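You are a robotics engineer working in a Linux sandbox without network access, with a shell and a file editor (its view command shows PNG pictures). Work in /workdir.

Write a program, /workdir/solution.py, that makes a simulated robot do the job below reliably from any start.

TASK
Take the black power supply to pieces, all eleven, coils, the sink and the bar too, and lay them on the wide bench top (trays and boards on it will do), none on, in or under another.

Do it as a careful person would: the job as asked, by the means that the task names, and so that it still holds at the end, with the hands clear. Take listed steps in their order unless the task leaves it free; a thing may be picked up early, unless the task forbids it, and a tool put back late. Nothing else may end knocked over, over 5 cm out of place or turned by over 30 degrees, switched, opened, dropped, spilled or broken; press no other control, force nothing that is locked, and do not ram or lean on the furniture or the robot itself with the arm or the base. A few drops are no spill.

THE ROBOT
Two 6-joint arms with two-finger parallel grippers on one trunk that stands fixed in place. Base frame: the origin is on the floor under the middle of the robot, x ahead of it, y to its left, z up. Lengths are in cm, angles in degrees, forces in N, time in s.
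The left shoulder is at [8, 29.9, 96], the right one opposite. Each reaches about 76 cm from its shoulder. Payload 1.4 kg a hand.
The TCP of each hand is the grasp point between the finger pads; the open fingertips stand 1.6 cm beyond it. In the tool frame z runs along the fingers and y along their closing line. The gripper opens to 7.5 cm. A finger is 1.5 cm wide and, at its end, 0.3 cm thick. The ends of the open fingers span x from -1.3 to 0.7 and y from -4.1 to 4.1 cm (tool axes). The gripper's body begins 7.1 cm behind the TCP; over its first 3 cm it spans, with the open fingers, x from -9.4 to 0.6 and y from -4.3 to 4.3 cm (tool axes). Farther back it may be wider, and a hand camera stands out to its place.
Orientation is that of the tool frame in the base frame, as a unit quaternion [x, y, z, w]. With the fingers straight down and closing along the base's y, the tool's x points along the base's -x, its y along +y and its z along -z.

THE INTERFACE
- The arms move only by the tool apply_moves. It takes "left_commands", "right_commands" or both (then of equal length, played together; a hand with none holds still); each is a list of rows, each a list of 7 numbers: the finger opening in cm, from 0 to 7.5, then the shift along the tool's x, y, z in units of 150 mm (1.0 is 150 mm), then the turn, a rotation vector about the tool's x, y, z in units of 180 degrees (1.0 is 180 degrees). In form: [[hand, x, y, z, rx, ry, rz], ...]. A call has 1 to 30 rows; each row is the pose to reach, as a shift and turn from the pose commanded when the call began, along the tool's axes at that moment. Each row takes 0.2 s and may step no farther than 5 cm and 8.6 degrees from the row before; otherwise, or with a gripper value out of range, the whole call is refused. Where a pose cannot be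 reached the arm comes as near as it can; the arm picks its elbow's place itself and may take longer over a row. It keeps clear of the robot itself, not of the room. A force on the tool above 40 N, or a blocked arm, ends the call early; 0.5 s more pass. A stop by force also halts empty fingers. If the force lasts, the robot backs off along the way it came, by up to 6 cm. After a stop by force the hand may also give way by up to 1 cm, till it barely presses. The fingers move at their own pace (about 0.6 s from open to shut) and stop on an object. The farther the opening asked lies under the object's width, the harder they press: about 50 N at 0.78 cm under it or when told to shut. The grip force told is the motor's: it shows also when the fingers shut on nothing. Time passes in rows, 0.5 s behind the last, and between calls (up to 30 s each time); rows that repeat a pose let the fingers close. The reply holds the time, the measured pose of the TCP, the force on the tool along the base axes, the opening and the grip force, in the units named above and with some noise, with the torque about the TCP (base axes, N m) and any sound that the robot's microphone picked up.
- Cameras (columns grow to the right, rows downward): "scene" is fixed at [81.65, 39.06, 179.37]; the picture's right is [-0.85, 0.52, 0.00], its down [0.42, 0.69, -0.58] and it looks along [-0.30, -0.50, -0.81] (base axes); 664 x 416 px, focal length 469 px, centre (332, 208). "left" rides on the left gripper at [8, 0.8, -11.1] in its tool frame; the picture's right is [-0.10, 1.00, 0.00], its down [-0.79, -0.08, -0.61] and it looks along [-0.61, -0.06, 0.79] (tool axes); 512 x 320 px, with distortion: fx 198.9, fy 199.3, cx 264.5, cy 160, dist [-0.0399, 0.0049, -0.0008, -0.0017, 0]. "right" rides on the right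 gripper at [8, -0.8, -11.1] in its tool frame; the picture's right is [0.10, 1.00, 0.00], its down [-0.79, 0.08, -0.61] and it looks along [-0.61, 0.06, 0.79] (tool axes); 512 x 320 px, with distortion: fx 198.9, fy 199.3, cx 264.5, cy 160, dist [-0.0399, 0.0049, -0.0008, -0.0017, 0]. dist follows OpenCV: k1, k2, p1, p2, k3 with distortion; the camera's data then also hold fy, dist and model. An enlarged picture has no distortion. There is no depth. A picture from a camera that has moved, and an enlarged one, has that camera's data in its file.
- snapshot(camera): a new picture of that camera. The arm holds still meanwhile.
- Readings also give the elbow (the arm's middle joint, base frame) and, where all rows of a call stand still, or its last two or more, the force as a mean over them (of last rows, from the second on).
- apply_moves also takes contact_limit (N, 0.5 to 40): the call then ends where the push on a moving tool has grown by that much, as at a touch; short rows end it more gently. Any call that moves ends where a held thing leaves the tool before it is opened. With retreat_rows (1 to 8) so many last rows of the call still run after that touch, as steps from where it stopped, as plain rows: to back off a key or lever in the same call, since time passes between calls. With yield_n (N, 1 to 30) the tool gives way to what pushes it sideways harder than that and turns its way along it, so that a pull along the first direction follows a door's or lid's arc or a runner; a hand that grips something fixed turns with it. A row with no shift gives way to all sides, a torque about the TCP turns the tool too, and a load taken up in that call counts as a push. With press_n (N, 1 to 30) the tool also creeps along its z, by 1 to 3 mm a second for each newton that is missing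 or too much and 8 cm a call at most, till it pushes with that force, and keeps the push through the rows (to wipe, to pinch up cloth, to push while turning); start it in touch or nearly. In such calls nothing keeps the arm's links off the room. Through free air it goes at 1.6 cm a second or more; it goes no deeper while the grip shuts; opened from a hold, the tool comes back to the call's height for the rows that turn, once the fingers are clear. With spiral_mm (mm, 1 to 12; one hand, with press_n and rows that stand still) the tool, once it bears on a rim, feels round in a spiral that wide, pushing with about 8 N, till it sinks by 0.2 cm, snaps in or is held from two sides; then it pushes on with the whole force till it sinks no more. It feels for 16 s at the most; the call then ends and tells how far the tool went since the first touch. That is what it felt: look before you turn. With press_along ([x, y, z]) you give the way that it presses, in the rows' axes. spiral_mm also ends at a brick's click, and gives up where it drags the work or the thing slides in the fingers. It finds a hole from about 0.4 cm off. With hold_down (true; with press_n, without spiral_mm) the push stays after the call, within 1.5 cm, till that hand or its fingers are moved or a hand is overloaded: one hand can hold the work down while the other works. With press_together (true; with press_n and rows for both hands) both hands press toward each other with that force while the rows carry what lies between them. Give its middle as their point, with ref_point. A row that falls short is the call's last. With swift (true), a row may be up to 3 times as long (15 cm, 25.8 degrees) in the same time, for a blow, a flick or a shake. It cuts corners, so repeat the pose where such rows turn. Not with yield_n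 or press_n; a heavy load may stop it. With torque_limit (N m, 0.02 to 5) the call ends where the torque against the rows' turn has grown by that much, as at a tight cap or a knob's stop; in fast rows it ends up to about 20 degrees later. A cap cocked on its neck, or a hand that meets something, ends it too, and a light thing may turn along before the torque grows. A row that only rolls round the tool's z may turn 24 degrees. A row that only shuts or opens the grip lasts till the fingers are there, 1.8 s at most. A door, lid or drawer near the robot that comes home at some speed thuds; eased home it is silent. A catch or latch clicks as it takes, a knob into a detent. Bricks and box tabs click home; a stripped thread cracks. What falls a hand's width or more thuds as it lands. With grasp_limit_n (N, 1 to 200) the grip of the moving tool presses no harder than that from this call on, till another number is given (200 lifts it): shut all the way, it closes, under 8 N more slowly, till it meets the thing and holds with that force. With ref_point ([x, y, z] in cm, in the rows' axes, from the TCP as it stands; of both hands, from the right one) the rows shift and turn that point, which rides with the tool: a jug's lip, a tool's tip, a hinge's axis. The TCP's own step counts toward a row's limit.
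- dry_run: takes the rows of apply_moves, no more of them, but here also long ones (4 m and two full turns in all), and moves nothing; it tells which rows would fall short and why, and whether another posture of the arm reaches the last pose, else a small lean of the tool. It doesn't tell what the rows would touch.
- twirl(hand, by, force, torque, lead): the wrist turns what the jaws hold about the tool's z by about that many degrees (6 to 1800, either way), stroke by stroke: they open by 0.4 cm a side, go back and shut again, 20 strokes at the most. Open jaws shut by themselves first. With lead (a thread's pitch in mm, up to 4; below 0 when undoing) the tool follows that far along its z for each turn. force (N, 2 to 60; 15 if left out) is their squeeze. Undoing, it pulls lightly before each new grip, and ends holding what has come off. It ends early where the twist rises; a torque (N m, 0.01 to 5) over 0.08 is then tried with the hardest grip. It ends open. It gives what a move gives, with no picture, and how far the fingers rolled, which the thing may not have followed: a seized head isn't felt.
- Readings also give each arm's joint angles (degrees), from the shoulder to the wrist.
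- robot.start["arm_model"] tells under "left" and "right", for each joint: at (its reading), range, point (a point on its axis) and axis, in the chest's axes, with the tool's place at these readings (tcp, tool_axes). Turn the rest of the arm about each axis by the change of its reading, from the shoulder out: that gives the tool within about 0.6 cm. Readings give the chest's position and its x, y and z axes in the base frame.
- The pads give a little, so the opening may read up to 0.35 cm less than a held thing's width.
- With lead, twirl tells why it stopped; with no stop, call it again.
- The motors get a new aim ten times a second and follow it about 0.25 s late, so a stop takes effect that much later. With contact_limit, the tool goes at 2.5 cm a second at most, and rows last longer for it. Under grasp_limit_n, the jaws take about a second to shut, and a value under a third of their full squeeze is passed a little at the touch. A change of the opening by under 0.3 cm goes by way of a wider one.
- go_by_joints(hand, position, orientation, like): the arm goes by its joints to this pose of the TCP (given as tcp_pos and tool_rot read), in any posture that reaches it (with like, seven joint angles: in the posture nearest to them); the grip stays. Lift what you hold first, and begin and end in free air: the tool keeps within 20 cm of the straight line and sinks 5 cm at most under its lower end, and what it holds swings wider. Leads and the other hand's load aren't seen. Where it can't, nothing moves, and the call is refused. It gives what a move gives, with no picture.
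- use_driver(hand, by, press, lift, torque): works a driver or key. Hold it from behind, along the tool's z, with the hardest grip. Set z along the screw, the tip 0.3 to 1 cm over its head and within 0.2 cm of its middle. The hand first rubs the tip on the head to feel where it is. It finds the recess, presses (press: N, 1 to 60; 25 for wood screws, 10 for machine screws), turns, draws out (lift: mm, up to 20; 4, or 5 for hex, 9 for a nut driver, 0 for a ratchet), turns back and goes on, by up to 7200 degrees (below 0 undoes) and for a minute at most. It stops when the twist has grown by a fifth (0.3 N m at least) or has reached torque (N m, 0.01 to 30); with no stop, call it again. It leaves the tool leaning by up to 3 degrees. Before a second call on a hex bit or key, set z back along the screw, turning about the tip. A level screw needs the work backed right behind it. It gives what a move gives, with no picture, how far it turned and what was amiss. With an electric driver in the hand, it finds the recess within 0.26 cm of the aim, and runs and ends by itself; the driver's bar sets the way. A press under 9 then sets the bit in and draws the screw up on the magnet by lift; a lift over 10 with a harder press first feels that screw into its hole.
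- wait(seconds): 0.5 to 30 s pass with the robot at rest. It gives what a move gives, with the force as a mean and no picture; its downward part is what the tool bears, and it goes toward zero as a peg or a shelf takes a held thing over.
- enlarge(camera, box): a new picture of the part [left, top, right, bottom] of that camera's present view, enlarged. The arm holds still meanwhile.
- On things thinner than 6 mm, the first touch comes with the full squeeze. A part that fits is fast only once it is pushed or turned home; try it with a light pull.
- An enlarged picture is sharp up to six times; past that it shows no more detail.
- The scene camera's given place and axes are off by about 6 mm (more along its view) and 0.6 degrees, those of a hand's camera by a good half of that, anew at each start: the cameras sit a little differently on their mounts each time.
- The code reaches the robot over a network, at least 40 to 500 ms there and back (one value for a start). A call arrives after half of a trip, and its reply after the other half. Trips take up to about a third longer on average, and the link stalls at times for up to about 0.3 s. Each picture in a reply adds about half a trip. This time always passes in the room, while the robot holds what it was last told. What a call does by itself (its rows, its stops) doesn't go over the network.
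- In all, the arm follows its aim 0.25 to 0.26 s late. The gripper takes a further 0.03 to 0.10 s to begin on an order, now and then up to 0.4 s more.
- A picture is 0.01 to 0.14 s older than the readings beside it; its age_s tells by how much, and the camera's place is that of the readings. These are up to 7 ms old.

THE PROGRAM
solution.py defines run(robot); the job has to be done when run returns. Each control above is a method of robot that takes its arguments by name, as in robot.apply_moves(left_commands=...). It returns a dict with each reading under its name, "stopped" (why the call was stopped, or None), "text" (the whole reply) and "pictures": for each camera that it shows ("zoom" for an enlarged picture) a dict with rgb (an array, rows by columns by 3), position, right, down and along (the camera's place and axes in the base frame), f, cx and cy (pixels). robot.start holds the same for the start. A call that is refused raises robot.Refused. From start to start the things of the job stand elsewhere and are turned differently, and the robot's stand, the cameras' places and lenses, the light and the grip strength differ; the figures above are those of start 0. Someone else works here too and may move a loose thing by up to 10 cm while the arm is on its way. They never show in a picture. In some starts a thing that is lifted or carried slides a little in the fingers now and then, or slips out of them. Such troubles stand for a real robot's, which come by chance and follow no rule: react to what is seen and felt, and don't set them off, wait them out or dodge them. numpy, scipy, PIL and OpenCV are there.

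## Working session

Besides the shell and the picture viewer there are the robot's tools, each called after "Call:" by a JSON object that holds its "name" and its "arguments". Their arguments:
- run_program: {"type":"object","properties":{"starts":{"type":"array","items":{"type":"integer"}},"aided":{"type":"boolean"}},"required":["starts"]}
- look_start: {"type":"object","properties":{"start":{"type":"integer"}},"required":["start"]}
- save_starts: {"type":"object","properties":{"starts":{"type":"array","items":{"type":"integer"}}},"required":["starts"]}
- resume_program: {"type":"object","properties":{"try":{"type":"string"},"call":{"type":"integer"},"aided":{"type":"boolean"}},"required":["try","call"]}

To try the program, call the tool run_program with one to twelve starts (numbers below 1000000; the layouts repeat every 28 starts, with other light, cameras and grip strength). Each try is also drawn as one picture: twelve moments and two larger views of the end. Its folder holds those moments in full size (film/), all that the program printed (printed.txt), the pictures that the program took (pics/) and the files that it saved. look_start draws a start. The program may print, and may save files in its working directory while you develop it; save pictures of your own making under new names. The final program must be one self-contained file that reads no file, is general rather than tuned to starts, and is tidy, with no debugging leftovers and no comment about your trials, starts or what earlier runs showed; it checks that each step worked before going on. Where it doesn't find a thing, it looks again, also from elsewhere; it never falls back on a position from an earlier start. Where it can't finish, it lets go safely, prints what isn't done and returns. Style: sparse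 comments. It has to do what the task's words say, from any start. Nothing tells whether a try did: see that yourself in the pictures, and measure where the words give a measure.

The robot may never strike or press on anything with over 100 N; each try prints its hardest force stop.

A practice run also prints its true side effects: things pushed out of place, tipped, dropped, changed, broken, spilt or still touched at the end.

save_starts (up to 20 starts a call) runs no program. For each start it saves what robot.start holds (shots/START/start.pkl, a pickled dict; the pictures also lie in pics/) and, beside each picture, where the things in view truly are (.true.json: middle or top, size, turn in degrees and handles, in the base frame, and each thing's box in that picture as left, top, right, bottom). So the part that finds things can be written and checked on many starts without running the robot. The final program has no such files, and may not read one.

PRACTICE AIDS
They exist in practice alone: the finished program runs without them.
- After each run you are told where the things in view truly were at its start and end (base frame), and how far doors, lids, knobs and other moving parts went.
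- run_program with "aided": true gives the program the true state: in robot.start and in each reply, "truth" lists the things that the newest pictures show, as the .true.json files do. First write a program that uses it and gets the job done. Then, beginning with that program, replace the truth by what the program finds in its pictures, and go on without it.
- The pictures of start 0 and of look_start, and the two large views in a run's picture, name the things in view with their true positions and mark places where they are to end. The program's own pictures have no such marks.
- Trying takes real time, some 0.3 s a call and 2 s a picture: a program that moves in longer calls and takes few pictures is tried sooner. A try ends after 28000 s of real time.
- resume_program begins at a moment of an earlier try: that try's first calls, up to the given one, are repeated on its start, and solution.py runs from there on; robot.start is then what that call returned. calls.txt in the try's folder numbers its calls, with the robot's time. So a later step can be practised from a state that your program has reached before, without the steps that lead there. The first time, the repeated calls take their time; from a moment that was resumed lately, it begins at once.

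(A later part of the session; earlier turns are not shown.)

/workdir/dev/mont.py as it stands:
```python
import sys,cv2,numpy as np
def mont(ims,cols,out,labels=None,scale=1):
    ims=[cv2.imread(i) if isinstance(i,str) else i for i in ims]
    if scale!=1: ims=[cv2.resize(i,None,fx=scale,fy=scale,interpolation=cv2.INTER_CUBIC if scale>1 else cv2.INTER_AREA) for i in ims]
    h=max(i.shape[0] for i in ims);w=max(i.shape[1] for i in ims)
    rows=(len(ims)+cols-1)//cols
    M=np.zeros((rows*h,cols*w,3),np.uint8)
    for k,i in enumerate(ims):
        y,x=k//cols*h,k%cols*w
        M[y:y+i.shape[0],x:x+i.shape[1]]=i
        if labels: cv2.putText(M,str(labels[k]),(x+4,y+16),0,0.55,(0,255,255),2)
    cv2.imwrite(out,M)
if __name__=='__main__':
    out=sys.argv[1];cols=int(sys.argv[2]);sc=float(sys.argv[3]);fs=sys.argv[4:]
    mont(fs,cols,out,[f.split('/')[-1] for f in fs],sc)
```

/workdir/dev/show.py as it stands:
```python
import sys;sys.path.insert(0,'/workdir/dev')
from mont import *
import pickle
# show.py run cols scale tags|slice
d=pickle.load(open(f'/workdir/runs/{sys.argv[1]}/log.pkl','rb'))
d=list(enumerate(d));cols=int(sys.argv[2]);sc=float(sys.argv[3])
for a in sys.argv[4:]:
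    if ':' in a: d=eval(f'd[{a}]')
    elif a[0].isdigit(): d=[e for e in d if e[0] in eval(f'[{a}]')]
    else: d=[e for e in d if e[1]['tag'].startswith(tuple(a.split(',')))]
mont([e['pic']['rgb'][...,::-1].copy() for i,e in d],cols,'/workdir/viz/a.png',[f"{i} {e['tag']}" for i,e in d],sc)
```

Call:
{"name": "run_program", "arguments": {"starts": [27,26,7,5,23,4], "aided": true}}

```text
start 27: the program ran to its end; ended at 204 s after 132 calls; force stops 0; side effects: none; picture: runs/008_start27/film.png
truly, at the start (base frame, cm): wide bench top top [50.0, -2.0, 76.0], turned -90.0 degrees; black supply chassis middle [37.9, 10.2, 80.1], turned -91.0 degrees; dusty supply fan middle [32.5, 13.2, 80.2], turned -91.0 degrees; black supply hood middle [37.9, 10.2, 81.4], turned -91.0 degrees; brass hood screw middle [44.2, 15.1, 84.9], turned -91.0 degrees; brass hood screw middle [31.6, 5.2, 84.9], turned -91.0 degrees; thumb screw middle [64.2, 15.0, 84.9], turned -90.0 degrees; dust brush middle [60.0, 33.0, 76.8], turned -86.0 degrees; sponge middle [69.0, 22.0, 77.6]; supply hood middle [70.0, 10.0, 80.4], turned -90.0 degrees; choke core middle [60.6, -24.7, 77.8], turned -125.0 degrees; sleeved loom middle [68.9, 34.6, 76.8]; pliers middle [65.4, -12.8, 76.8], turned -15.0 degrees; dead supply board middle [69.5, 10.0, 79.2], turned -90.0 degrees; copper coil middle [60.2, -26.0, 77.8], turned -125.0 degrees; copper coil middle [61.6, -23.9, 77.8], turned -125.0 degrees
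truly, at the end (base frame, cm): wide bench top top [50.0, -2.0, 76.0], turned -90.0 degrees; black supply chassis middle [37.8, 10.3, 80.1], turned -90.0 degrees; supply circuit board middle [39.8, 10.3, 78.7], turned -90.0 degrees; comb heat sink middle [39.8, 6.1, 79.4], turned -90.0 degrees; dusty supply fan middle [32.3, 13.3, 80.2], turned -90.0 degrees; leaved steel core middle [34.2, 6.0, 78.8], turned -90.0 degrees; taped choke coil middle [34.2, 7.3, 79.3], turned -90.0 degrees; taped choke coil middle [34.2, 4.8, 79.3], turned -90.0 degrees; leaved steel bar middle [34.2, 6.0, 81.9], turned -90.0 degrees; black supply hood middle [39.2, 42.0, 81.1], turned -89.0 degrees; brass hood screw middle [42.3, 55.6, 77.1], turned -162.0 degrees; brass hood screw middle [37.0, 55.7, 77.1], turned -136.0 degrees; thumb screw middle [64.2, 15.0, 84.9], turned -90.0 degrees; choke core middle [61.5, -34.2, 77.8], turned -70.0 degrees; dust brush middle [60.0, 33.0, 76.8], turned -86.0 degrees; supply hood middle [70.0, 10.0, 80.4], turned -90.0 degrees
truly, parts that move: scrap scale tare button slides from 0 (shut) to 2 (open) mm: -0 at the start, -0 to -0 on the way, -0 at the end; supply fan wheel turns from 0 (shut) to 360 (open) degrees: 0 at the start, 0 to 0 on the way, 0 at the end
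  0.  -3.6] T [-0.02 -0.05  0.02] w 0.25 53.1
[([37.9, 10.1, 90.0], -90.0, 1)] [([37.8, 10.3, 80.1], -90.0, 0)]
hood down l t 187.0 p [37.8  42.81 86.07] loc [-32.1    0.78  10.07] lag [-0.2  -0.19 -0.35] [-0.7   0.86  0.01] F [ 0.7 -0.5 -0.6] T [0.02 0.02 0.01] w 0.25 53.1
[([39.2, 42.0, 81.1], -89.0, 0)]
skip
[{'name': 'wide bench top', 'top': [50.0, -2.0, 76.0], 'size': [124.0, 38.0], 'yaw': -90.0}, {'name': 'black supply chassis', 'centre': [37.8, 10.3, 80.1], 'size': [14.5, 14.0, 8.3], 'yaw': -90.0, 'tilt': 0, 'foot_top_z': [76.0, 84.3]}, {'name': 'supply circuit board', 'centre': [39.8, 10.3, 78.7], 'size': [13.6, 6.8, 3.8], 'yaw': -90.0, 'tilt': 0, 'foot_top_z': [76.8, 80.6]}, {'name': 'comb heat sink', 'centre': [39.8, 6.1, 79.4], 'size': [1.2, 5.2, 4.8], 'yaw': -90.0, 'tilt': 0, 'foot_top_z': [77.0, 81.8]}, {'name': 'dusty supply fan', 'centre': [32.3, 13.3, 80.2], 'size': [8.0, 2.5, 8.0], 'yaw': -90.0, 'tilt': 0, 'foot_top_z': [76.2, 84.2]}, {'name': 'taped choke coil', 'centre': [34.2, 7.3, 79.3], 'size': [2.4, 3.6, 3.7], 'yaw': -90.0, 'tilt': 0, 'foot_top_z': [77.4, 81.1]}, {'name': 'taped choke coil', 'centre': [34.2, 4.8, 79.3], 'size': [2.4, 3.6, 3.7], 'yaw': -90.0, 'tilt': 0, 'foot_top_z': [77.4, 81.1]}, {'name': 'leaved steel bar', 'centre': [34.2, 6.0, 81.9], 'size': [3.9, 2.2, 1.2], 'yaw': -90.0, 'tilt': 0, 'foot_top_z': [81.3, 82.5]}, {'name': 'black supply hood', 'centre': [39.2, 42.0, 81.1], 'size': [15.0, 14.0, 10.3], 'yaw': -89.0, 'tilt': 0, 'foot_top_z': [76.0, 86.3]}, {'name': 'brass hood screw', 'centre': [42.3, 55.6, 77.1], 'size': [1.3, 1.3, 2.2], 'yaw': -162.0, 'tilt': 0, 'foot_top_z': [76.0, 78.2]}, {'name': 'brass hood screw', 'centre': [37.0, 55.7, 77.1], 'size': [1.3, 1.3, 2.2], 'yaw': -136.0, 'tilt': 0, 'foot_top_z': [76.0, 78.2]}, {'name':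 'thumb screw', 'centre': [64.2, 15.0, 84.9], 'size': [1.2, 1.2, 1.8], 'yaw': -90.0, 'tilt': 0, 'foot_top_z': [84.0, 85.8]}, {'name': 'choke core', 'centre': [61.5, -34.2, 77.8], 'size': [3.9, 2.2, 5.1], 'yaw': -70.0, 'tilt': 90, 'foot_top_z': [76.7, 78.9]}, {'name': 'dust brush', 'centre': [60.0, 33.0, 76.8], 'size': [22.0, 5.1, 1.7], 'yaw': -86.0, 'tilt': 0, 'foot_top_z': [76.0, 77.7], 'handles': [[59.6, 39.4, 76.8]]}, {'name': 'supply hood', 'centre': [70.0, 10.0, 80.4], 'size': [15.1, 14.0, 8.1], 'yaw': -90.0, 'tilt': 0, 'foot_top_z': [76.4, 84.5]}, {'name': 'copper coil', 'centre': [61.5, -32.9, 77.8], 'size': [2.4, 3.6, 5.1], 'yaw': -70.0, 'tilt': 90, 'foot_top_z': [76.0, 79.6]}]

start 26: the program ran to its end; ended at 247 s after 131 calls; force stops 0; side effects: none; picture: runs/008_start26/film.png
truly, at the start (base frame, cm): wide bench top top [45.0, -7.0, 76.0], turned -90.0 degrees; black supply chassis middle [37.7, 15.7, 80.1], turned -88.0 degrees; dusty supply fan middle [32.1, 18.5, 80.2], turned -88.0 degrees; black supply hood middle [37.7, 15.7, 81.4], turned -88.0 degrees; brass hood screw middle [43.7, 21.0, 84.9], turned -88.0 degrees; brass hood screw middle [31.7, 10.5, 84.9], turned -88.0 degrees; dust brush middle [55.0, 28.0, 76.8], turned -86.0 degrees; thumb screw middle [59.2, 10.0, 84.9], turned -90.0 degrees; sponge middle [64.5, 18.0, 77.6]; sleeved loom middle [63.9, 29.6, 76.8]; scrap scale tare button middle [55.4, 46.0, 77.9], slid to -0.0 (shut 0.0, open 0.2); supply rocker switch middle [67.4, 26.6, 80.6], turned to -11.0 degrees (shut -11.0, open 11.0); mended supply connector middle [62.5, 36.0, 76.5], turned 0.0 degrees; supply hood middle [65.0, 5.0, 80.4], turned -90.0 degrees; start bridge middle [62.5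, 38.0, 76.5], turned 0.0 degrees; dead supply board middle [64.5, 5.0, 79.2], turned -90.0 degrees
truly, at the end (base frame, cm): wide bench top top [45.0, -7.0, 76.0], turned -90.0 degrees; black supply chassis middle [37.7, 15.7, 80.1], turned -87.0 degrees; supply circuit board middle [39.6, 15.8, 78.7], turned -87.0 degrees; comb heat sink middle [39.8, 11.6, 79.4], turned -87.0 degrees; dusty supply fan middle [32.0, 18.5, 80.2], turned -87.0 degrees; leaved steel core middle [34.2, 11.3, 78.8], turned -87.0 degrees; taped choke coil middle [34.2, 12.5, 79.3], turned -87.0 degrees; taped choke coil middle [34.3, 10.0, 79.3], turned -87.0 degrees; leaved steel bar middle [34.2, 11.3, 81.9], turned -87.0 degrees; black supply hood middle [34.1, 37.3, 81.1], turned -90.0 degrees; brass hood screw middle [37.5, 50.9, 77.1], turned -165.0 degrees; brass hood screw middle [32.3, 50.8, 77.1], turned -90.0 degrees; thumb screw middle [59.2, 10.0, 84.9], turned -90.0 degrees; dust brush middle [55.0, 28.0, 76.8], turned -86.0 degrees; sponge middle [64.5, 18.0, 77.6]; supply hood middle [65.0, 5.0, 80.4], turned -90.0 degrees
truly, parts that move: scrap scale tare button slides from 0 (shut) to 2 (open) mm: -0 at the start, -0 to -0 on the way, -0 at the end; supply rocker switch turns from -11 (shut) to 11 (open) degrees: -11 at the start, -11 to -11 on the way, -11 at the end; supply fan wheel turns from 0 (shut) to 360 (open) degrees: 0 at the start, 0 to 0 on the way, 0 at the end
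 w 0.27 52.5
[([37.5, 15.6, 90.4], -88.0, 1)] [([37.7, 15.7, 80.1], -87.0, 0)]
hood down l t 222.8 p [32.67 37.81 86.1 ] loc [-22.09  -2.7   10.1 ] lag [-0.33 -0.19 -0.31] [-0.3   0.66 -0.25] F [ 0.6  1.  -2.9] T [-0.03  0.   -0.02] w 0.27 53.1
[([34.1, 37.3, 81.1], -90.0, 0)]
skip
[{'name': 'wide bench top', 'top': [45.0, -7.0, 76.0], 'size': [124.0, 38.0], 'yaw': -90.0}, {'name': 'black supply chassis', 'centre': [37.7, 15.7, 80.1], 'size': [14.5, 14.0, 8.3], 'yaw': -87.0, 'tilt': 0, 'foot_top_z': [76.0, 84.3]}, {'name': 'supply circuit board', 'centre': [39.6, 15.8, 78.7], 'size': [13.6, 6.8, 3.8], 'yaw': -87.0, 'tilt': 0, 'foot_top_z': [76.8, 80.6]}, {'name': 'comb heat sink', 'centre': [39.8, 11.6, 79.4], 'size': [1.2, 5.2, 4.8], 'yaw': -87.0, 'tilt': 0, 'foot_top_z': [77.0, 81.8]}, {'name': 'dusty supply fan', 'centre': [32.0, 18.5, 80.2], 'size': [8.0, 2.5, 8.0], 'yaw': -87.0, 'tilt': 0, 'foot_top_z': [76.2, 84.2]}, {'name': 'leaved steel core', 'centre': [34.2, 11.3, 78.8], 'size': [3.9, 2.2, 5.1], 'yaw': -87.0, 'tilt': 0, 'foot_top_z': [76.2, 81.3]}, {'name': 'taped choke coil', 'centre': [34.2, 12.5, 79.3], 'size': [2.4, 3.6, 3.7], 'yaw': -87.0, 'tilt': 0, 'foot_top_z': [77.4, 81.1]}, {'name': 'taped choke coil', 'centre': [34.3, 10.0, 79.3], 'size': [2.4, 3.6, 3.7], 'yaw': -87.0, 'tilt': 0, 'foot_top_z': [77.4, 81.1]}, {'name': 'leaved steel bar', 'centre': [34.2, 11.3, 81.9], 'size': [3.9, 2.2, 1.2], 'yaw': -87.0, 'tilt': 0, 'foot_top_z': [81.3, 82.5]}, {'name': 'black supply hood', 'centre': [34.1, 37.3, 81.1], 'size': [15.0, 14.0, 10.3], 'yaw': -90.0, 'tilt': 0, 'foot_top_z': [76.0, 86.3]}, {'name': 'brass hood screw', 'centre': [37.5, 50.9, 77.1], 'size': [1.3, 1.3, 2.2], 'yaw': -165.0, 'tilt': 0, 'foot_top_z': [76.0, 78.2]}, {'name': 'brass hood screw', 'centre':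 [32.3, 50.8, 77.1], 'size': [1.3, 1.3, 2.2], 'yaw': -90.0, 'tilt': 0, 'foot_top_z': [76.0, 78.2]}, {'name': 'thumb screw', 'centre': [59.2, 10.0, 84.9], 'size': [1.2, 1.2, 1.8], 'yaw': -90.0, 'tilt': 0, 'foot_top_z': [84.0, 85.8]}, {'name': 'dust brush', 'centre': [55.0, 28.0, 76.8], 'size': [22.0, 5.1, 1.7], 'yaw': -86.0, 'tilt': 0, 'foot_top_z': [76.0, 77.7], 'handles': [[54.6, 34.4, 76.8]]}, {'name': 'sponge', 'centre': [64.5, 18.0, 77.6], 'corners': [[69.0, 15.1, 77.7], [69.0, 21.1, 76.3], [60.0, 21.0, 76.3], [60.1, 15.0, 76.3]], 'top_z': 79.2}, {'name': 'supply hood', 'centre': [65.0, 5.0, 80.4], 'size': [15.1, 14.0, 8.1], 'yaw': -90.0, 'tilt': 0, 'foot_top_z': [76.4, 84.5]}]

start 7: the program ran to its end; ended at 234 s after 151 calls; force stops 0; side effects: none; picture: runs/008_start7/film.png
truly, at the start (base frame, cm): wide bench top top [45.0, 3.0, 76.0], turned -90.0 degrees; black supply chassis middle [40.8, 10.0, 80.1], turned -77.0 degrees; dusty supply fan middle [34.8, 11.7, 80.2], turned -77.0 degrees; black supply hood middle [40.8, 10.0, 81.4], turned -77.0 degrees; brass hood screw middle [45.7, 16.3, 84.9], turned -77.0 degrees; brass hood screw middle [35.9, 3.8, 84.9], turned -77.0 degrees; thumb screw middle [59.2, 20.0, 84.9], turned -90.0 degrees; choke core middle [55.6, -19.7, 77.8], turned -125.0 degrees; copper coil middle [55.2, -21.0, 77.8], turned -125.0 degrees; copper coil middle [56.6, -18.9, 77.8], turned -125.0 degrees; supply hood middle [65.0, 15.0, 80.4], turned -90.0 degrees; pliers middle [60.4, -7.8, 76.8], turned -15.0 degrees; dust brush middle [55.0, 38.0, 76.8], turned -86.0 degrees; steel yoke middle [58.1, -21.5, 77.8], turned -125.0 degrees; dead supply board middle [64.5, 15.0, 79.2], turned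 -90.0 degrees; copper coil middle [56.5, -27.9, 77.8], turned -70.0 degrees
truly, at the end (base frame, cm): wide bench top top [45.0, 3.0, 76.0], turned -90.0 degrees; black supply chassis middle [40.8, 10.1, 80.1], turned -77.0 degrees; supply circuit board middle [42.8, 10.6, 78.7], turned -77.0 degrees; comb heat sink middle [43.7, 6.5, 79.4], turned -77.0 degrees; dusty supply fan middle [34.8, 11.8, 80.2], turned -77.0 degrees; leaved steel core middle [38.3, 5.1, 78.8], turned -77.0 degrees; taped choke coil middle [38.0, 6.4, 79.3], turned -77.0 degrees; taped choke coil middle [38.6, 3.9, 79.3], turned -77.0 degrees; leaved steel bar middle [38.3, 5.1, 81.9], turned -77.0 degrees; black supply hood middle [32.9, 47.3, 81.1], turned -91.0 degrees; brass hood screw middle [35.9, 60.8, 77.1], turned -84.0 degrees; brass hood screw middle [31.0, 60.5, 77.1], turned -75.0 degrees; thumb screw middle [59.2, 20.0, 84.9], turned -90.0 degrees; supply hood middle [65.0, 15.0, 80.4], turned -90.0 degrees; dead supply board middle [64.5, 15.0, 79.2], turned -90.0 degrees; pliers middle [60.4, -7.8, 76.8], turned -15.0 degrees
truly, parts that move: scrap scale tare button slides from 0 (shut) to 2 (open) mm: -0 at the start, -0 to -0 on the way, -0 at the end; supply rocker switch turns from -11 (shut) to 11 (open) degrees: -11 at the start, -11 to -11 on the way, -11 at the end; supply fan wheel turns from 0 (shut) to 360 (open) degrees: 0 at the start, 0 to 0 on the way, 0 at the end
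[ 0.01 -0.06  0.02] w 0.27 50.9
[([40.8, 10.0, 90.5], -77.0, 1)] [([40.8, 10.1, 80.1], -77.0, 0)]
hood down l t 221.2 p [32.75 47.56 86.25] loc [-37.97   0.57  10.25] lag [-0.25 -0.45 -0.14] [-0.88  0.64  0.01] F [ 0.2  0.  -3.4] T [-0.01  0.04  0.  ] w 0.27 51.3
[([32.9, 47.3, 81.1], -91.0, 0)]
skip
skip
[{'name': 'wide bench top', 'top': [45.0, 3.0, 76.0], 'size': [124.0, 38.0], 'yaw': -90.0}, {'name': 'black supply chassis', 'centre': [40.8, 10.1, 80.1], 'size': [14.5, 14.0, 8.3], 'yaw': -77.0, 'tilt': 0, 'foot_top_z': [76.0, 84.3]}, {'name': 'supply circuit board', 'centre': [42.8, 10.6, 78.7], 'size': [13.6, 6.8, 3.8], 'yaw': -77.0, 'tilt': 0, 'foot_top_z': [76.8, 80.6]}, {'name': 'comb heat sink', 'centre': [43.7, 6.5, 79.4], 'size': [1.2, 5.2, 4.8], 'yaw': -77.0, 'tilt': 0, 'foot_top_z': [77.0, 81.8]}, {'name': 'dusty supply fan', 'centre': [34.8, 11.8, 80.2], 'size': [8.0, 2.5, 8.0], 'yaw': -77.0, 'tilt': 0, 'foot_top_z': [76.2, 84.2]}, {'name': 'taped choke coil', 'centre': [38.0, 6.4, 79.3], 'size': [2.4, 3.6, 3.7], 'yaw': -77.0, 'tilt': 0, 'foot_top_z': [77.4, 81.1]}, {'name': 'taped choke coil', 'centre': [38.6, 3.9, 79.3], 'size': [2.4, 3.6, 3.7], 'yaw': -77.0, 'tilt': 0, 'foot_top_z': [77.4, 81.1]}, {'name': 'leaved steel bar', 'centre': [38.3, 5.1, 81.9], 'size': [3.9, 2.2, 1.2], 'yaw': -77.0, 'tilt': 0, 'foot_top_z': [81.3, 82.5]}, {'name': 'black supply hood', 'centre': [32.9, 47.3, 81.1], 'size': [15.0, 14.0, 10.3], 'yaw': -91.0, 'tilt': 0, 'foot_top_z': [76.0, 86.3]}, {'name': 'brass hood screw', 'centre': [35.9, 60.8, 77.1], 'size': [1.3, 1.3, 2.2], 'yaw': -84.0, 'tilt': 0, 'foot_top_z': [76.0, 78.2]}, {'name': 'brass hood screw', 'centre': [31.0, 60.5, 77.1], 'size': [1.3, 1.3, 2.2], 'yaw': -75.0, 'tilt': 0, 'foot_top_z': [76.0, 78.2]}, {'name': 'thumb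 screw', 'centre': [59.2, 20.0, 84.9], 'size': [1.2, 1.2, 1.8], 'yaw': -90.0, 'tilt': 0, 'foot_top_z': [84.0, 85.8]}, {'name': 'supply hood', 'centre': [65.0, 15.0, 80.4], 'size': [15.1, 14.0, 8.1], 'yaw': -90.0, 'tilt': 0, 'foot_top_z': [76.4, 84.5]}, {'name': 'dead supply board', 'centre': [64.5, 15.0, 79.2], 'size': [12.0, 11.0, 5.5], 'yaw': -90.0, 'tilt': 0, 'foot_top_z': [76.5, 82.0]}, {'name': 'pliers', 'centre': [60.4, -7.8, 76.8], 'size': [17.3, 4.0, 1.6], 'yaw': -15.0, 'tilt': 1, 'foot_top_z': [75.8, 77.7], 'handles': [[56.7, -6.0, 76.7]]}, {'name': 'dead power supply', 'centre': [64.5, 15.0, 80.1], 'size': [14.5, 14.9, 8.3], 'yaw': -90.0, 'tilt': 0, 'foot_top_z': [76.0, 84.3]}]

start 5: the program ran to its end; ended at 271 s after 142 calls; force stops 0; side effects: none; picture: runs/008_start5/film.png
truly, at the start (base frame, cm): wide bench top top [50.0, -12.0, 76.0], turned -90.0 degrees; black supply chassis middle [40.2, 12.9, 80.1], turned -94.0 degrees; supply circuit board middle [42.2, 12.8, 78.7], turned -94.0 degrees; dusty supply fan middle [34.9, 16.3, 80.2], turned -94.0 degrees; black supply hood middle [40.2, 12.9, 81.4], turned -94.0 degrees; brass hood screw middle [46.7, 17.4, 84.9], turned -94.0 degrees; brass hood screw middle [33.6, 8.4, 84.9], turned -94.0 degrees; dust brush middle [60.0, 23.0, 76.8], turned -86.0 degrees; scrap scale tare button middle [60.4, 41.0, 77.9], slid to -0.0 (shut 0.0, open 0.2); thumb screw middle [64.2, 5.0, 84.9], turned -90.0 degrees; mended supply connector middle [67.5, 31.0, 76.5], turned 0.0 degrees; start bridge middle [67.5, 33.0, 76.5], turned 0.0 degrees; sleeved loom middle [68.9, 24.6, 76.8]; supply rocker switch middle [72.4, 21.6, 80.6], turned to -11.0 degrees (shut -11.0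, open 11.0)
truly, at the end (base frame, cm): wide bench top top [50.0, -12.0, 76.0], turned -90.0 degrees; black supply chassis middle [40.2, 13.0, 80.1], turned -94.0 degrees; supply circuit board middle [42.2, 12.8, 78.7], turned -94.0 degrees; comb heat sink middle [41.9, 8.6, 79.4], turned -94.0 degrees; dusty supply fan middle [34.9, 16.4, 80.2], turned -94.0 degrees; leaved steel core middle [36.3, 8.9, 78.8], turned -94.0 degrees; taped choke coil middle [36.4, 10.2, 79.3], turned -94.0 degrees; taped choke coil middle [36.2, 7.7, 79.3], turned -94.0 degrees; leaved steel bar middle [36.3, 8.9, 81.9], turned -94.0 degrees; black supply hood middle [37.6, 32.7, 81.1], turned -90.0 degrees; brass hood screw middle [40.8, 46.0, 77.1], turned 134.0 degrees; brass hood screw middle [35.9, 46.0, 77.1], turned 155.0 degrees; dust brush middle [60.0, 23.0, 76.8], turned -86.0 degrees; thumb screw middle [64.2, 5.0, 84.9], turned -90.0 degrees; copper coil middle [60.2, -36.0, 77.8], turned -125.0 degrees; sponge middle [69.5, 12.4, 77.6]
truly, parts that move: scrap scale tare button slides from 0 (shut) to 2 (open) mm: -0 at the start, -0 to -0 on the way, -0 at the end; supply rocker switch turns from -11 (shut) to 11 (open) degrees: -11 at the start, -11 to -11 on the way, -11 at the end
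01] w 0.28 51.9
[([40.1, 12.9, 90.0], -94.0, 1)] [([40.2, 13.0, 80.1], -94.0, 0)]
hood down l t 253.9 p [37.78 32.84 86.08] loc [-19.8   -3.81  10.08] lag [-0.22 -0.16 -0.32] [-0.56  0.62  0.12] F [ 1.1 -0.7 -1.6] T [-0.02 -0.03  0.03] w 0.28 52.2
[([37.6, 32.7, 81.1], -90.0, 0)]
skip
skip
[{'name': 'wide bench top', 'top': [50.0, -12.0, 76.0], 'size': [124.0, 38.0], 'yaw': -90.0}, {'name': 'black supply chassis', 'centre': [40.2, 13.0, 80.1], 'size': [14.5, 14.0, 8.3], 'yaw': -94.0, 'tilt': 0, 'foot_top_z': [76.0, 84.3]}, {'name': 'supply circuit board', 'centre': [42.2, 12.8, 78.7], 'size': [13.6, 6.8, 3.8], 'yaw': -94.0, 'tilt': 0, 'foot_top_z': [76.8, 80.6]}, {'name': 'comb heat sink', 'centre': [41.9, 8.6, 79.4], 'size': [1.2, 5.2, 4.8], 'yaw': -94.0, 'tilt': 0, 'foot_top_z': [77.0, 81.8]}, {'name': 'dusty supply fan', 'centre': [34.9, 16.4, 80.2], 'size': [8.0, 2.5, 8.0], 'yaw': -94.0, 'tilt': 0, 'foot_top_z': [76.2, 84.2]}, {'name': 'taped choke coil', 'centre': [36.4, 10.2, 79.3], 'size': [2.4, 3.6, 3.7], 'yaw': -94.0, 'tilt': 0, 'foot_top_z': [77.4, 81.1]}, {'name': 'taped choke coil', 'centre': [36.2, 7.7, 79.3], 'size': [2.4, 3.6, 3.7], 'yaw': -94.0, 'tilt': 0, 'foot_top_z': [77.4, 81.1]}, {'name': 'leaved steel bar', 'centre': [36.3, 8.9, 81.9], 'size': [3.9, 2.2, 1.2], 'yaw': -94.0, 'tilt': 0, 'foot_top_z': [81.3, 82.5]}, {'name': 'black supply hood', 'centre': [37.6, 32.7, 81.1], 'size': [15.0, 14.0, 10.3], 'yaw': -90.0, 'tilt': 0, 'foot_top_z': [76.0, 86.3]}, {'name': 'brass hood screw', 'centre': [40.8, 46.0, 77.1], 'size': [1.3, 1.3, 2.2], 'yaw': 134.0, 'tilt': 0, 'foot_top_z': [76.0, 78.2]}, {'name': 'brass hood screw', 'centre': [35.9, 46.0, 77.1], 'size': [1.3, 1.3, 2.2], 'yaw': 155.0, 'tilt': 0, 'foot_top_z': [76.0, 78.2]}, {'name': 'dust brush', 'centre':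 [60.0, 23.0, 76.8], 'size': [22.0, 5.1, 1.7], 'yaw': -86.0, 'tilt': 0, 'foot_top_z': [76.0, 77.7], 'handles': [[59.6, 29.4, 76.8]]}, {'name': 'thumb screw', 'centre': [64.2, 5.0, 84.9], 'size': [1.2, 1.2, 1.8], 'yaw': -90.0, 'tilt': 0, 'foot_top_z': [84.0, 85.8]}, {'name': 'copper coil', 'centre': [60.2, -36.0, 77.8], 'size': [2.4, 3.6, 5.1], 'yaw': -125.0, 'tilt': 90, 'foot_top_z': [76.0, 79.6]}, {'name': 'sponge', 'centre': [69.5, 12.4, 77.6], 'corners': [[74.0, 9.4, 77.7], [73.9, 15.4, 76.3], [65.0, 15.3, 76.3], [65.0, 9.3, 76.3]], 'top_z': 79.2}, {'name': 'choke core', 'centre': [60.5, -34.7, 77.8], 'size': [3.9, 2.2, 5.1], 'yaw': -125.0, 'tilt': 90, 'foot_top_z': [76.7, 78.9]}]

start 23: the program ran to its end; ended at 220 s after 129 calls; force stops 0; side effects: none; picture: runs/008_start23/film.png
truly, at the start (base frame, cm): wide bench top top [50.0, -7.0, 76.0], turned -90.0 degrees; black supply chassis middle [39.4, 6.5, 80.1], turned -53.0 degrees; supply circuit board middle [41.0, 7.7, 78.7], turned -53.0 degrees; dusty supply fan middle [33.2, 5.6, 80.2], turned -53.0 degrees; black supply hood middle [39.4, 6.5, 81.4], turned -53.0 degrees; brass hood screw middle [41.3, 14.2, 84.9], turned -53.0 degrees; brass hood screw middle [37.4, -1.2, 84.9], turned -53.0 degrees; thumb screw middle [64.2, 10.0, 84.9], turned -90.0 degrees; dust brush middle [60.0, 28.0, 76.8], turned -86.0 degrees; choke core middle [60.6, -29.7, 77.8], turned -125.0 degrees; pliers middle [65.4, -17.8, 76.8], turned -15.0 degrees; copper coil middle [60.2, -31.0, 77.8], turned -125.0 degrees; copper coil middle [61.6, -28.9, 77.8], turned -125.0 degrees; supply hood middle [70.0, 5.0, 80.4], turned -90.0 degrees; steel yoke middle [63.1, -31.5, 77.8], turned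 -125.0 degrees; sponge middle [69.0, 17.0, 77.6]
truly, at the end (base frame, cm): wide bench top top [50.0, -7.0, 76.0], turned -90.0 degrees; black supply chassis middle [39.2, 6.5, 80.1], turned -52.0 degrees; supply circuit board middle [40.7, 7.7, 78.7], turned -52.0 degrees; comb heat sink middle [43.3, 4.4, 79.4], turned -52.0 degrees; dusty supply fan middle [33.0, 5.5, 80.2], turned -52.0 degrees; taped choke coil middle [38.2, 1.9, 79.3], turned -52.0 degrees; taped choke coil middle [39.8, -0.1, 79.3], turned -52.0 degrees; leaved steel bar middle [39.0, 0.9, 81.9], turned -52.0 degrees; black supply hood middle [38.0, 37.2, 81.1], turned -89.0 degrees; brass hood screw middle [41.7, 50.6, 77.1], turned -68.0 degrees; brass hood screw middle [36.5, 50.5, 77.1], turned -98.0 degrees; thumb screw middle [64.2, 10.0, 84.9], turned -90.0 degrees; dust brush middle [60.0, 28.0, 76.8], turned -86.0 degrees; supply hood middle [70.0, 5.0, 80.4], turned -90.0 degrees; choke core middle [61.5, -39.2, 77.8], turned -70.0 degrees; dead supply board middle [69.5, 5.0, 79.2], turned -90.0 degrees
truly, parts that move: scrap scale tare button slides from 0 (shut) to 2 (open) mm: -0 at the start, -0 to -0 on the way, -0 at the end
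-2.5] T [ 0.01 -0.05  0.02] w 1.55 51.9
[([38.9, 6.0, 90.6], -52.0, 1)] [([39.2, 6.5, 80.1], -52.0, 0)]
hood down l t 203.8 p [37.88 37.84 86.2 ] loc [-25.21  18.08  10.2 ] lag [-0.12 -0.16 -0.2 ] [-0.4   0.57  0.11] F [ 1.   0.9 -1.1] T [ 0.05 -0.04  0.  ] w 1.55 51.4
[([38.0, 37.2, 81.1], -89.0, 0)]
skip
skip
[{'name': 'wide bench top', 'top': [50.0, -7.0, 76.0], 'size': [124.0, 38.0], 'yaw': -90.0}, {'name': 'black supply chassis', 'centre': [39.2, 6.5, 80.1], 'size': [14.5, 14.0, 8.3], 'yaw': -52.0, 'tilt': 0, 'foot_top_z': [76.0, 84.3]}, {'name': 'supply circuit board', 'centre': [40.7, 7.7, 78.7], 'size': [13.6, 6.8, 3.8], 'yaw': -52.0, 'tilt': 0, 'foot_top_z': [76.8, 80.6]}, {'name': 'comb heat sink', 'centre': [43.3, 4.4, 79.4], 'size': [1.2, 5.2, 4.8], 'yaw': -52.0, 'tilt': 0, 'foot_top_z': [77.0, 81.8]}, {'name': 'dusty supply fan', 'centre': [33.0, 5.5, 80.2], 'size': [8.0, 2.5, 8.0], 'yaw': -52.0, 'tilt': 0, 'foot_top_z': [76.2, 84.2]}, {'name': 'taped choke coil', 'centre': [38.2, 1.9, 79.3], 'size': [2.4, 3.6, 3.7], 'yaw': -52.0, 'tilt': 0, 'foot_top_z': [77.4, 81.1]}, {'name': 'taped choke coil', 'centre': [39.8, -0.1, 79.3], 'size': [2.4, 3.6, 3.7], 'yaw': -52.0, 'tilt': 0, 'foot_top_z': [77.4, 81.1]}, {'name': 'leaved steel bar', 'centre': [39.0, 0.9, 81.9], 'size': [3.9, 2.2, 1.2], 'yaw': -52.0, 'tilt': 0, 'foot_top_z': [81.3, 82.5]}, {'name': 'black supply hood', 'centre': [38.0, 37.2, 81.1], 'size': [15.0, 14.0, 10.3], 'yaw': -89.0, 'tilt': 0, 'foot_top_z': [76.0, 86.3]}, {'name': 'brass hood screw', 'centre': [41.7, 50.6, 77.1], 'size': [1.3, 1.3, 2.2], 'yaw': -68.0, 'tilt': 0, 'foot_top_z': [76.0, 78.2]}, {'name': 'brass hood screw', 'centre': [36.5, 50.5, 77.1], 'size': [1.3, 1.3, 2.2], 'yaw': -98.0, 'tilt': 0, 'foot_top_z': [76.0, 78.2]}, {'name':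 'thumb screw', 'centre': [64.2, 10.0, 84.9], 'size': [1.2, 1.2, 1.8], 'yaw': -90.0, 'tilt': 0, 'foot_top_z': [84.0, 85.8]}, {'name': 'dust brush', 'centre': [60.0, 28.0, 76.8], 'size': [22.0, 5.1, 1.7], 'yaw': -86.0, 'tilt': 0, 'foot_top_z': [76.0, 77.7], 'handles': [[59.6, 34.4, 76.8]]}, {'name': 'supply hood', 'centre': [70.0, 5.0, 80.4], 'size': [15.1, 14.0, 8.1], 'yaw': -90.0, 'tilt': 0, 'foot_top_z': [76.4, 84.5]}, {'name': 'choke core', 'centre': [61.5, -39.2, 77.8], 'size': [3.9, 2.2, 5.1], 'yaw': -70.0, 'tilt': 90, 'foot_top_z': [76.7, 78.9]}, {'name': 'dead supply board', 'centre': [69.5, 5.0, 79.2], 'size': [12.0, 11.0, 5.5], 'yaw': -90.0, 'tilt': 0, 'foot_top_z': [76.5, 82.0]}]

start 4: the program ran to its end; ended at 262 s after 145 calls; force stops 0; side effects: none; picture: runs/008_start4/film.png
truly, at the start (base frame, cm): wide bench top top [45.0, -12.0, 76.0], turned -90.0 degrees; black supply chassis middle [34.6, 15.9, 80.1], turned -77.0 degrees; dusty supply fan middle [28.6, 17.6, 80.2], turned -77.0 degrees; black supply hood middle [34.6, 15.9, 81.4], turned -77.0 degrees; brass hood screw middle [39.5, 22.2, 84.9], turned -77.0 degrees; brass hood screw middle [29.7, 9.7, 84.9], turned -77.0 degrees; dust brush middle [55.0, 23.0, 76.8], turned -86.0 degrees; scrap scale tare button middle [55.4, 41.0, 77.9], slid to -0.0 (shut 0.0, open 0.2); thumb screw middle [59.2, 5.0, 84.9], turned -90.0 degrees; mended supply connector middle [62.5, 31.0, 76.5], turned 0.0 degrees; start bridge middle [62.5, 33.0, 76.5], turned 0.0 degrees; sleeved loom middle [63.9, 24.6, 76.8]; supply rocker switch middle [67.4, 21.6, 80.6], turned to -11.0 degrees (shut -11.0, open 11.0); supply fan wheel middle [69.3, 28.9, 80.3], turned to 0.0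 degrees (shut 0.0, open 360.0); scrap scale middle [64.0, 46.5, 76.9], turned -90.0 degrees; sponge middle [64.4, 12.9, 77.6]
truly, at the end (base frame, cm): wide bench top top [45.0, -12.0, 76.0], turned -90.0 degrees; black supply chassis middle [34.7, 15.9, 80.1], turned -77.0 degrees; supply circuit board middle [36.6, 16.3, 78.7], turned -77.0 degrees; comb heat sink middle [37.6, 12.3, 79.4], turned -77.0 degrees; dusty supply fan middle [28.7, 17.6, 80.2], turned -77.0 degrees; leaved steel core middle [32.2, 10.9, 78.8], turned -77.0 degrees; taped choke coil middle [31.9, 12.1, 79.3], turned -77.0 degrees; taped choke coil middle [32.4, 9.7, 79.3], turned -77.0 degrees; leaved steel bar middle [32.2, 10.9, 81.9], turned -77.0 degrees; black supply hood middle [33.8, 32.7, 81.1], turned -90.0 degrees; brass hood screw middle [37.4, 45.9, 77.1], turned -133.0 degrees; brass hood screw middle [32.2, 45.8, 77.1], turned -105.0 degrees; dust brush middle [55.0, 23.0, 76.8], turned -86.0 degrees; thumb screw middle [59.2, 5.0, 84.9], turned -90.0 degrees; sponge middle [64.4, 12.9, 77.6]; sleeved loom middle [63.9, 24.6, 76.8]
truly, parts that move: scrap scale tare button slides from 0 (shut) to 2 (open) mm: -0 at the start, -0 to -0 on the way, -0 at the end; supply rocker switch turns from -11 (shut) to 11 (open) degrees: -11 at the start, -11 to -11 on the way, -11 at the end; supply fan wheel turns from 0 (shut) to 360 (open) degrees: 0 at the start, 0 to 0 on the way, 0 at the end
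5.6, 90.7], -77.0, 1)] [([34.7, 15.9, 80.1], -77.0, 0)]
hood down l t 245.6 p [33.1  32.81 86.19] loc [-16.41   3.59  10.19] lag [ 0.1  -0.19 -0.22] [-0.47  0.32  0.12] F [-1.   0.2 -2.5] T [-0.02  0.    0.03] w 1.58 50.5
[([33.8, 32.7, 81.1], -90.0, 0)]
[{'name': 'wide bench top', 'top': [45.0, -12.0, 76.0], 'size': [124.0, 38.0], 'yaw': -90.0}, {'name': 'black supply chassis', 'centre': [34.7, 15.9, 80.1], 'size': [14.5, 14.0, 8.3], 'yaw': -77.0, 'tilt': 0, 'foot_top_z': [76.0, 84.3]}, {'name': 'supply circuit board', 'centre': [36.6, 16.3, 78.7], 'size': [13.6, 6.8, 3.8], 'yaw': -77.0, 'tilt': 0, 'foot_top_z': [76.8, 80.6]}, {'name': 'comb heat sink', 'centre': [37.6, 12.3, 79.4], 'size': [1.2, 5.2, 4.8], 'yaw': -77.0, 'tilt': 0, 'foot_top_z': [77.0, 81.8]}, {'name': 'dusty supply fan', 'centre': [28.7, 17.6, 80.2], 'size': [8.0, 2.5, 8.0], 'yaw': -77.0, 'tilt': 0, 'foot_top_z': [76.2, 84.2]}, {'name': 'leaved steel core', 'centre': [32.2, 10.9, 78.8], 'size': [3.9, 2.2, 5.1], 'yaw': -77.0, 'tilt': 0, 'foot_top_z': [76.2, 81.3]}, {'name': 'taped choke coil', 'centre': [31.9, 12.1, 79.3], 'size': [2.4, 3.6, 3.7], 'yaw': -77.0, 'tilt': 0, 'foot_top_z': [77.4, 81.1]}, {'name': 'taped choke coil', 'centre': [32.4, 9.7, 79.3], 'size': [2.4, 3.6, 3.7], 'yaw': -77.0, 'tilt': 0, 'foot_top_z': [77.4, 81.1]}, {'name': 'leaved steel bar', 'centre': [32.2, 10.9, 81.9], 'size': [3.9, 2.2, 1.2], 'yaw': -77.0, 'tilt': 0, 'foot_top_z': [81.3, 82.5]}, {'name': 'black supply hood', 'centre': [33.8, 32.7, 81.1], 'size': [15.0, 14.0, 10.3], 'yaw': -90.0, 'tilt': 0, 'foot_top_z': [76.0, 86.3]}, {'name': 'brass hood screw', 'centre': [37.4, 45.9, 77.1], 'size': [1.3, 1.3, 2.2], 'yaw': -133.0, 'tilt': 0, 'foot_top_z': [76.0, 78.2]}, {'name': 'brass hood screw', 'centre': [32.2, 45.8, 77.1],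 'size': [1.3, 1.3, 2.2], 'yaw': -105.0, 'tilt': 0, 'foot_top_z': [76.0, 78.2]}, {'name': 'dust brush', 'centre': [55.0, 23.0, 76.8], 'size': [22.0, 5.1, 1.7], 'yaw': -86.0, 'tilt': 0, 'foot_top_z': [76.0, 77.7], 'handles': [[54.6, 29.4, 76.8]]}, {'name': 'thumb screw', 'centre': [59.2, 5.0, 84.9], 'size': [1.2, 1.2, 1.8], 'yaw': -90.0, 'tilt': 0, 'foot_top_z': [84.0, 85.8]}, {'name': 'sponge', 'centre': [64.4, 12.9, 77.6], 'corners': [[68.9, 9.8, 78.9], [68.9, 15.8, 76.3], [60.0, 15.9, 76.3], [59.9, 9.9, 76.3]], 'top_z': 79.2}, {'name': 'sleeved loom', 'centre': [63.9, 24.6, 76.8], 'corners': [[68.0, 21.6, 77.5], [62.5, 30.0, 76.5], [62.5, 30.0, 76.5], [64.9, 21.7, 77.0]], 'top_z': 77.5}]
```

```bash
cd /workdir; python3 dev/show.py 008_start27 3 1.25 in
```

```text
(no output)
```

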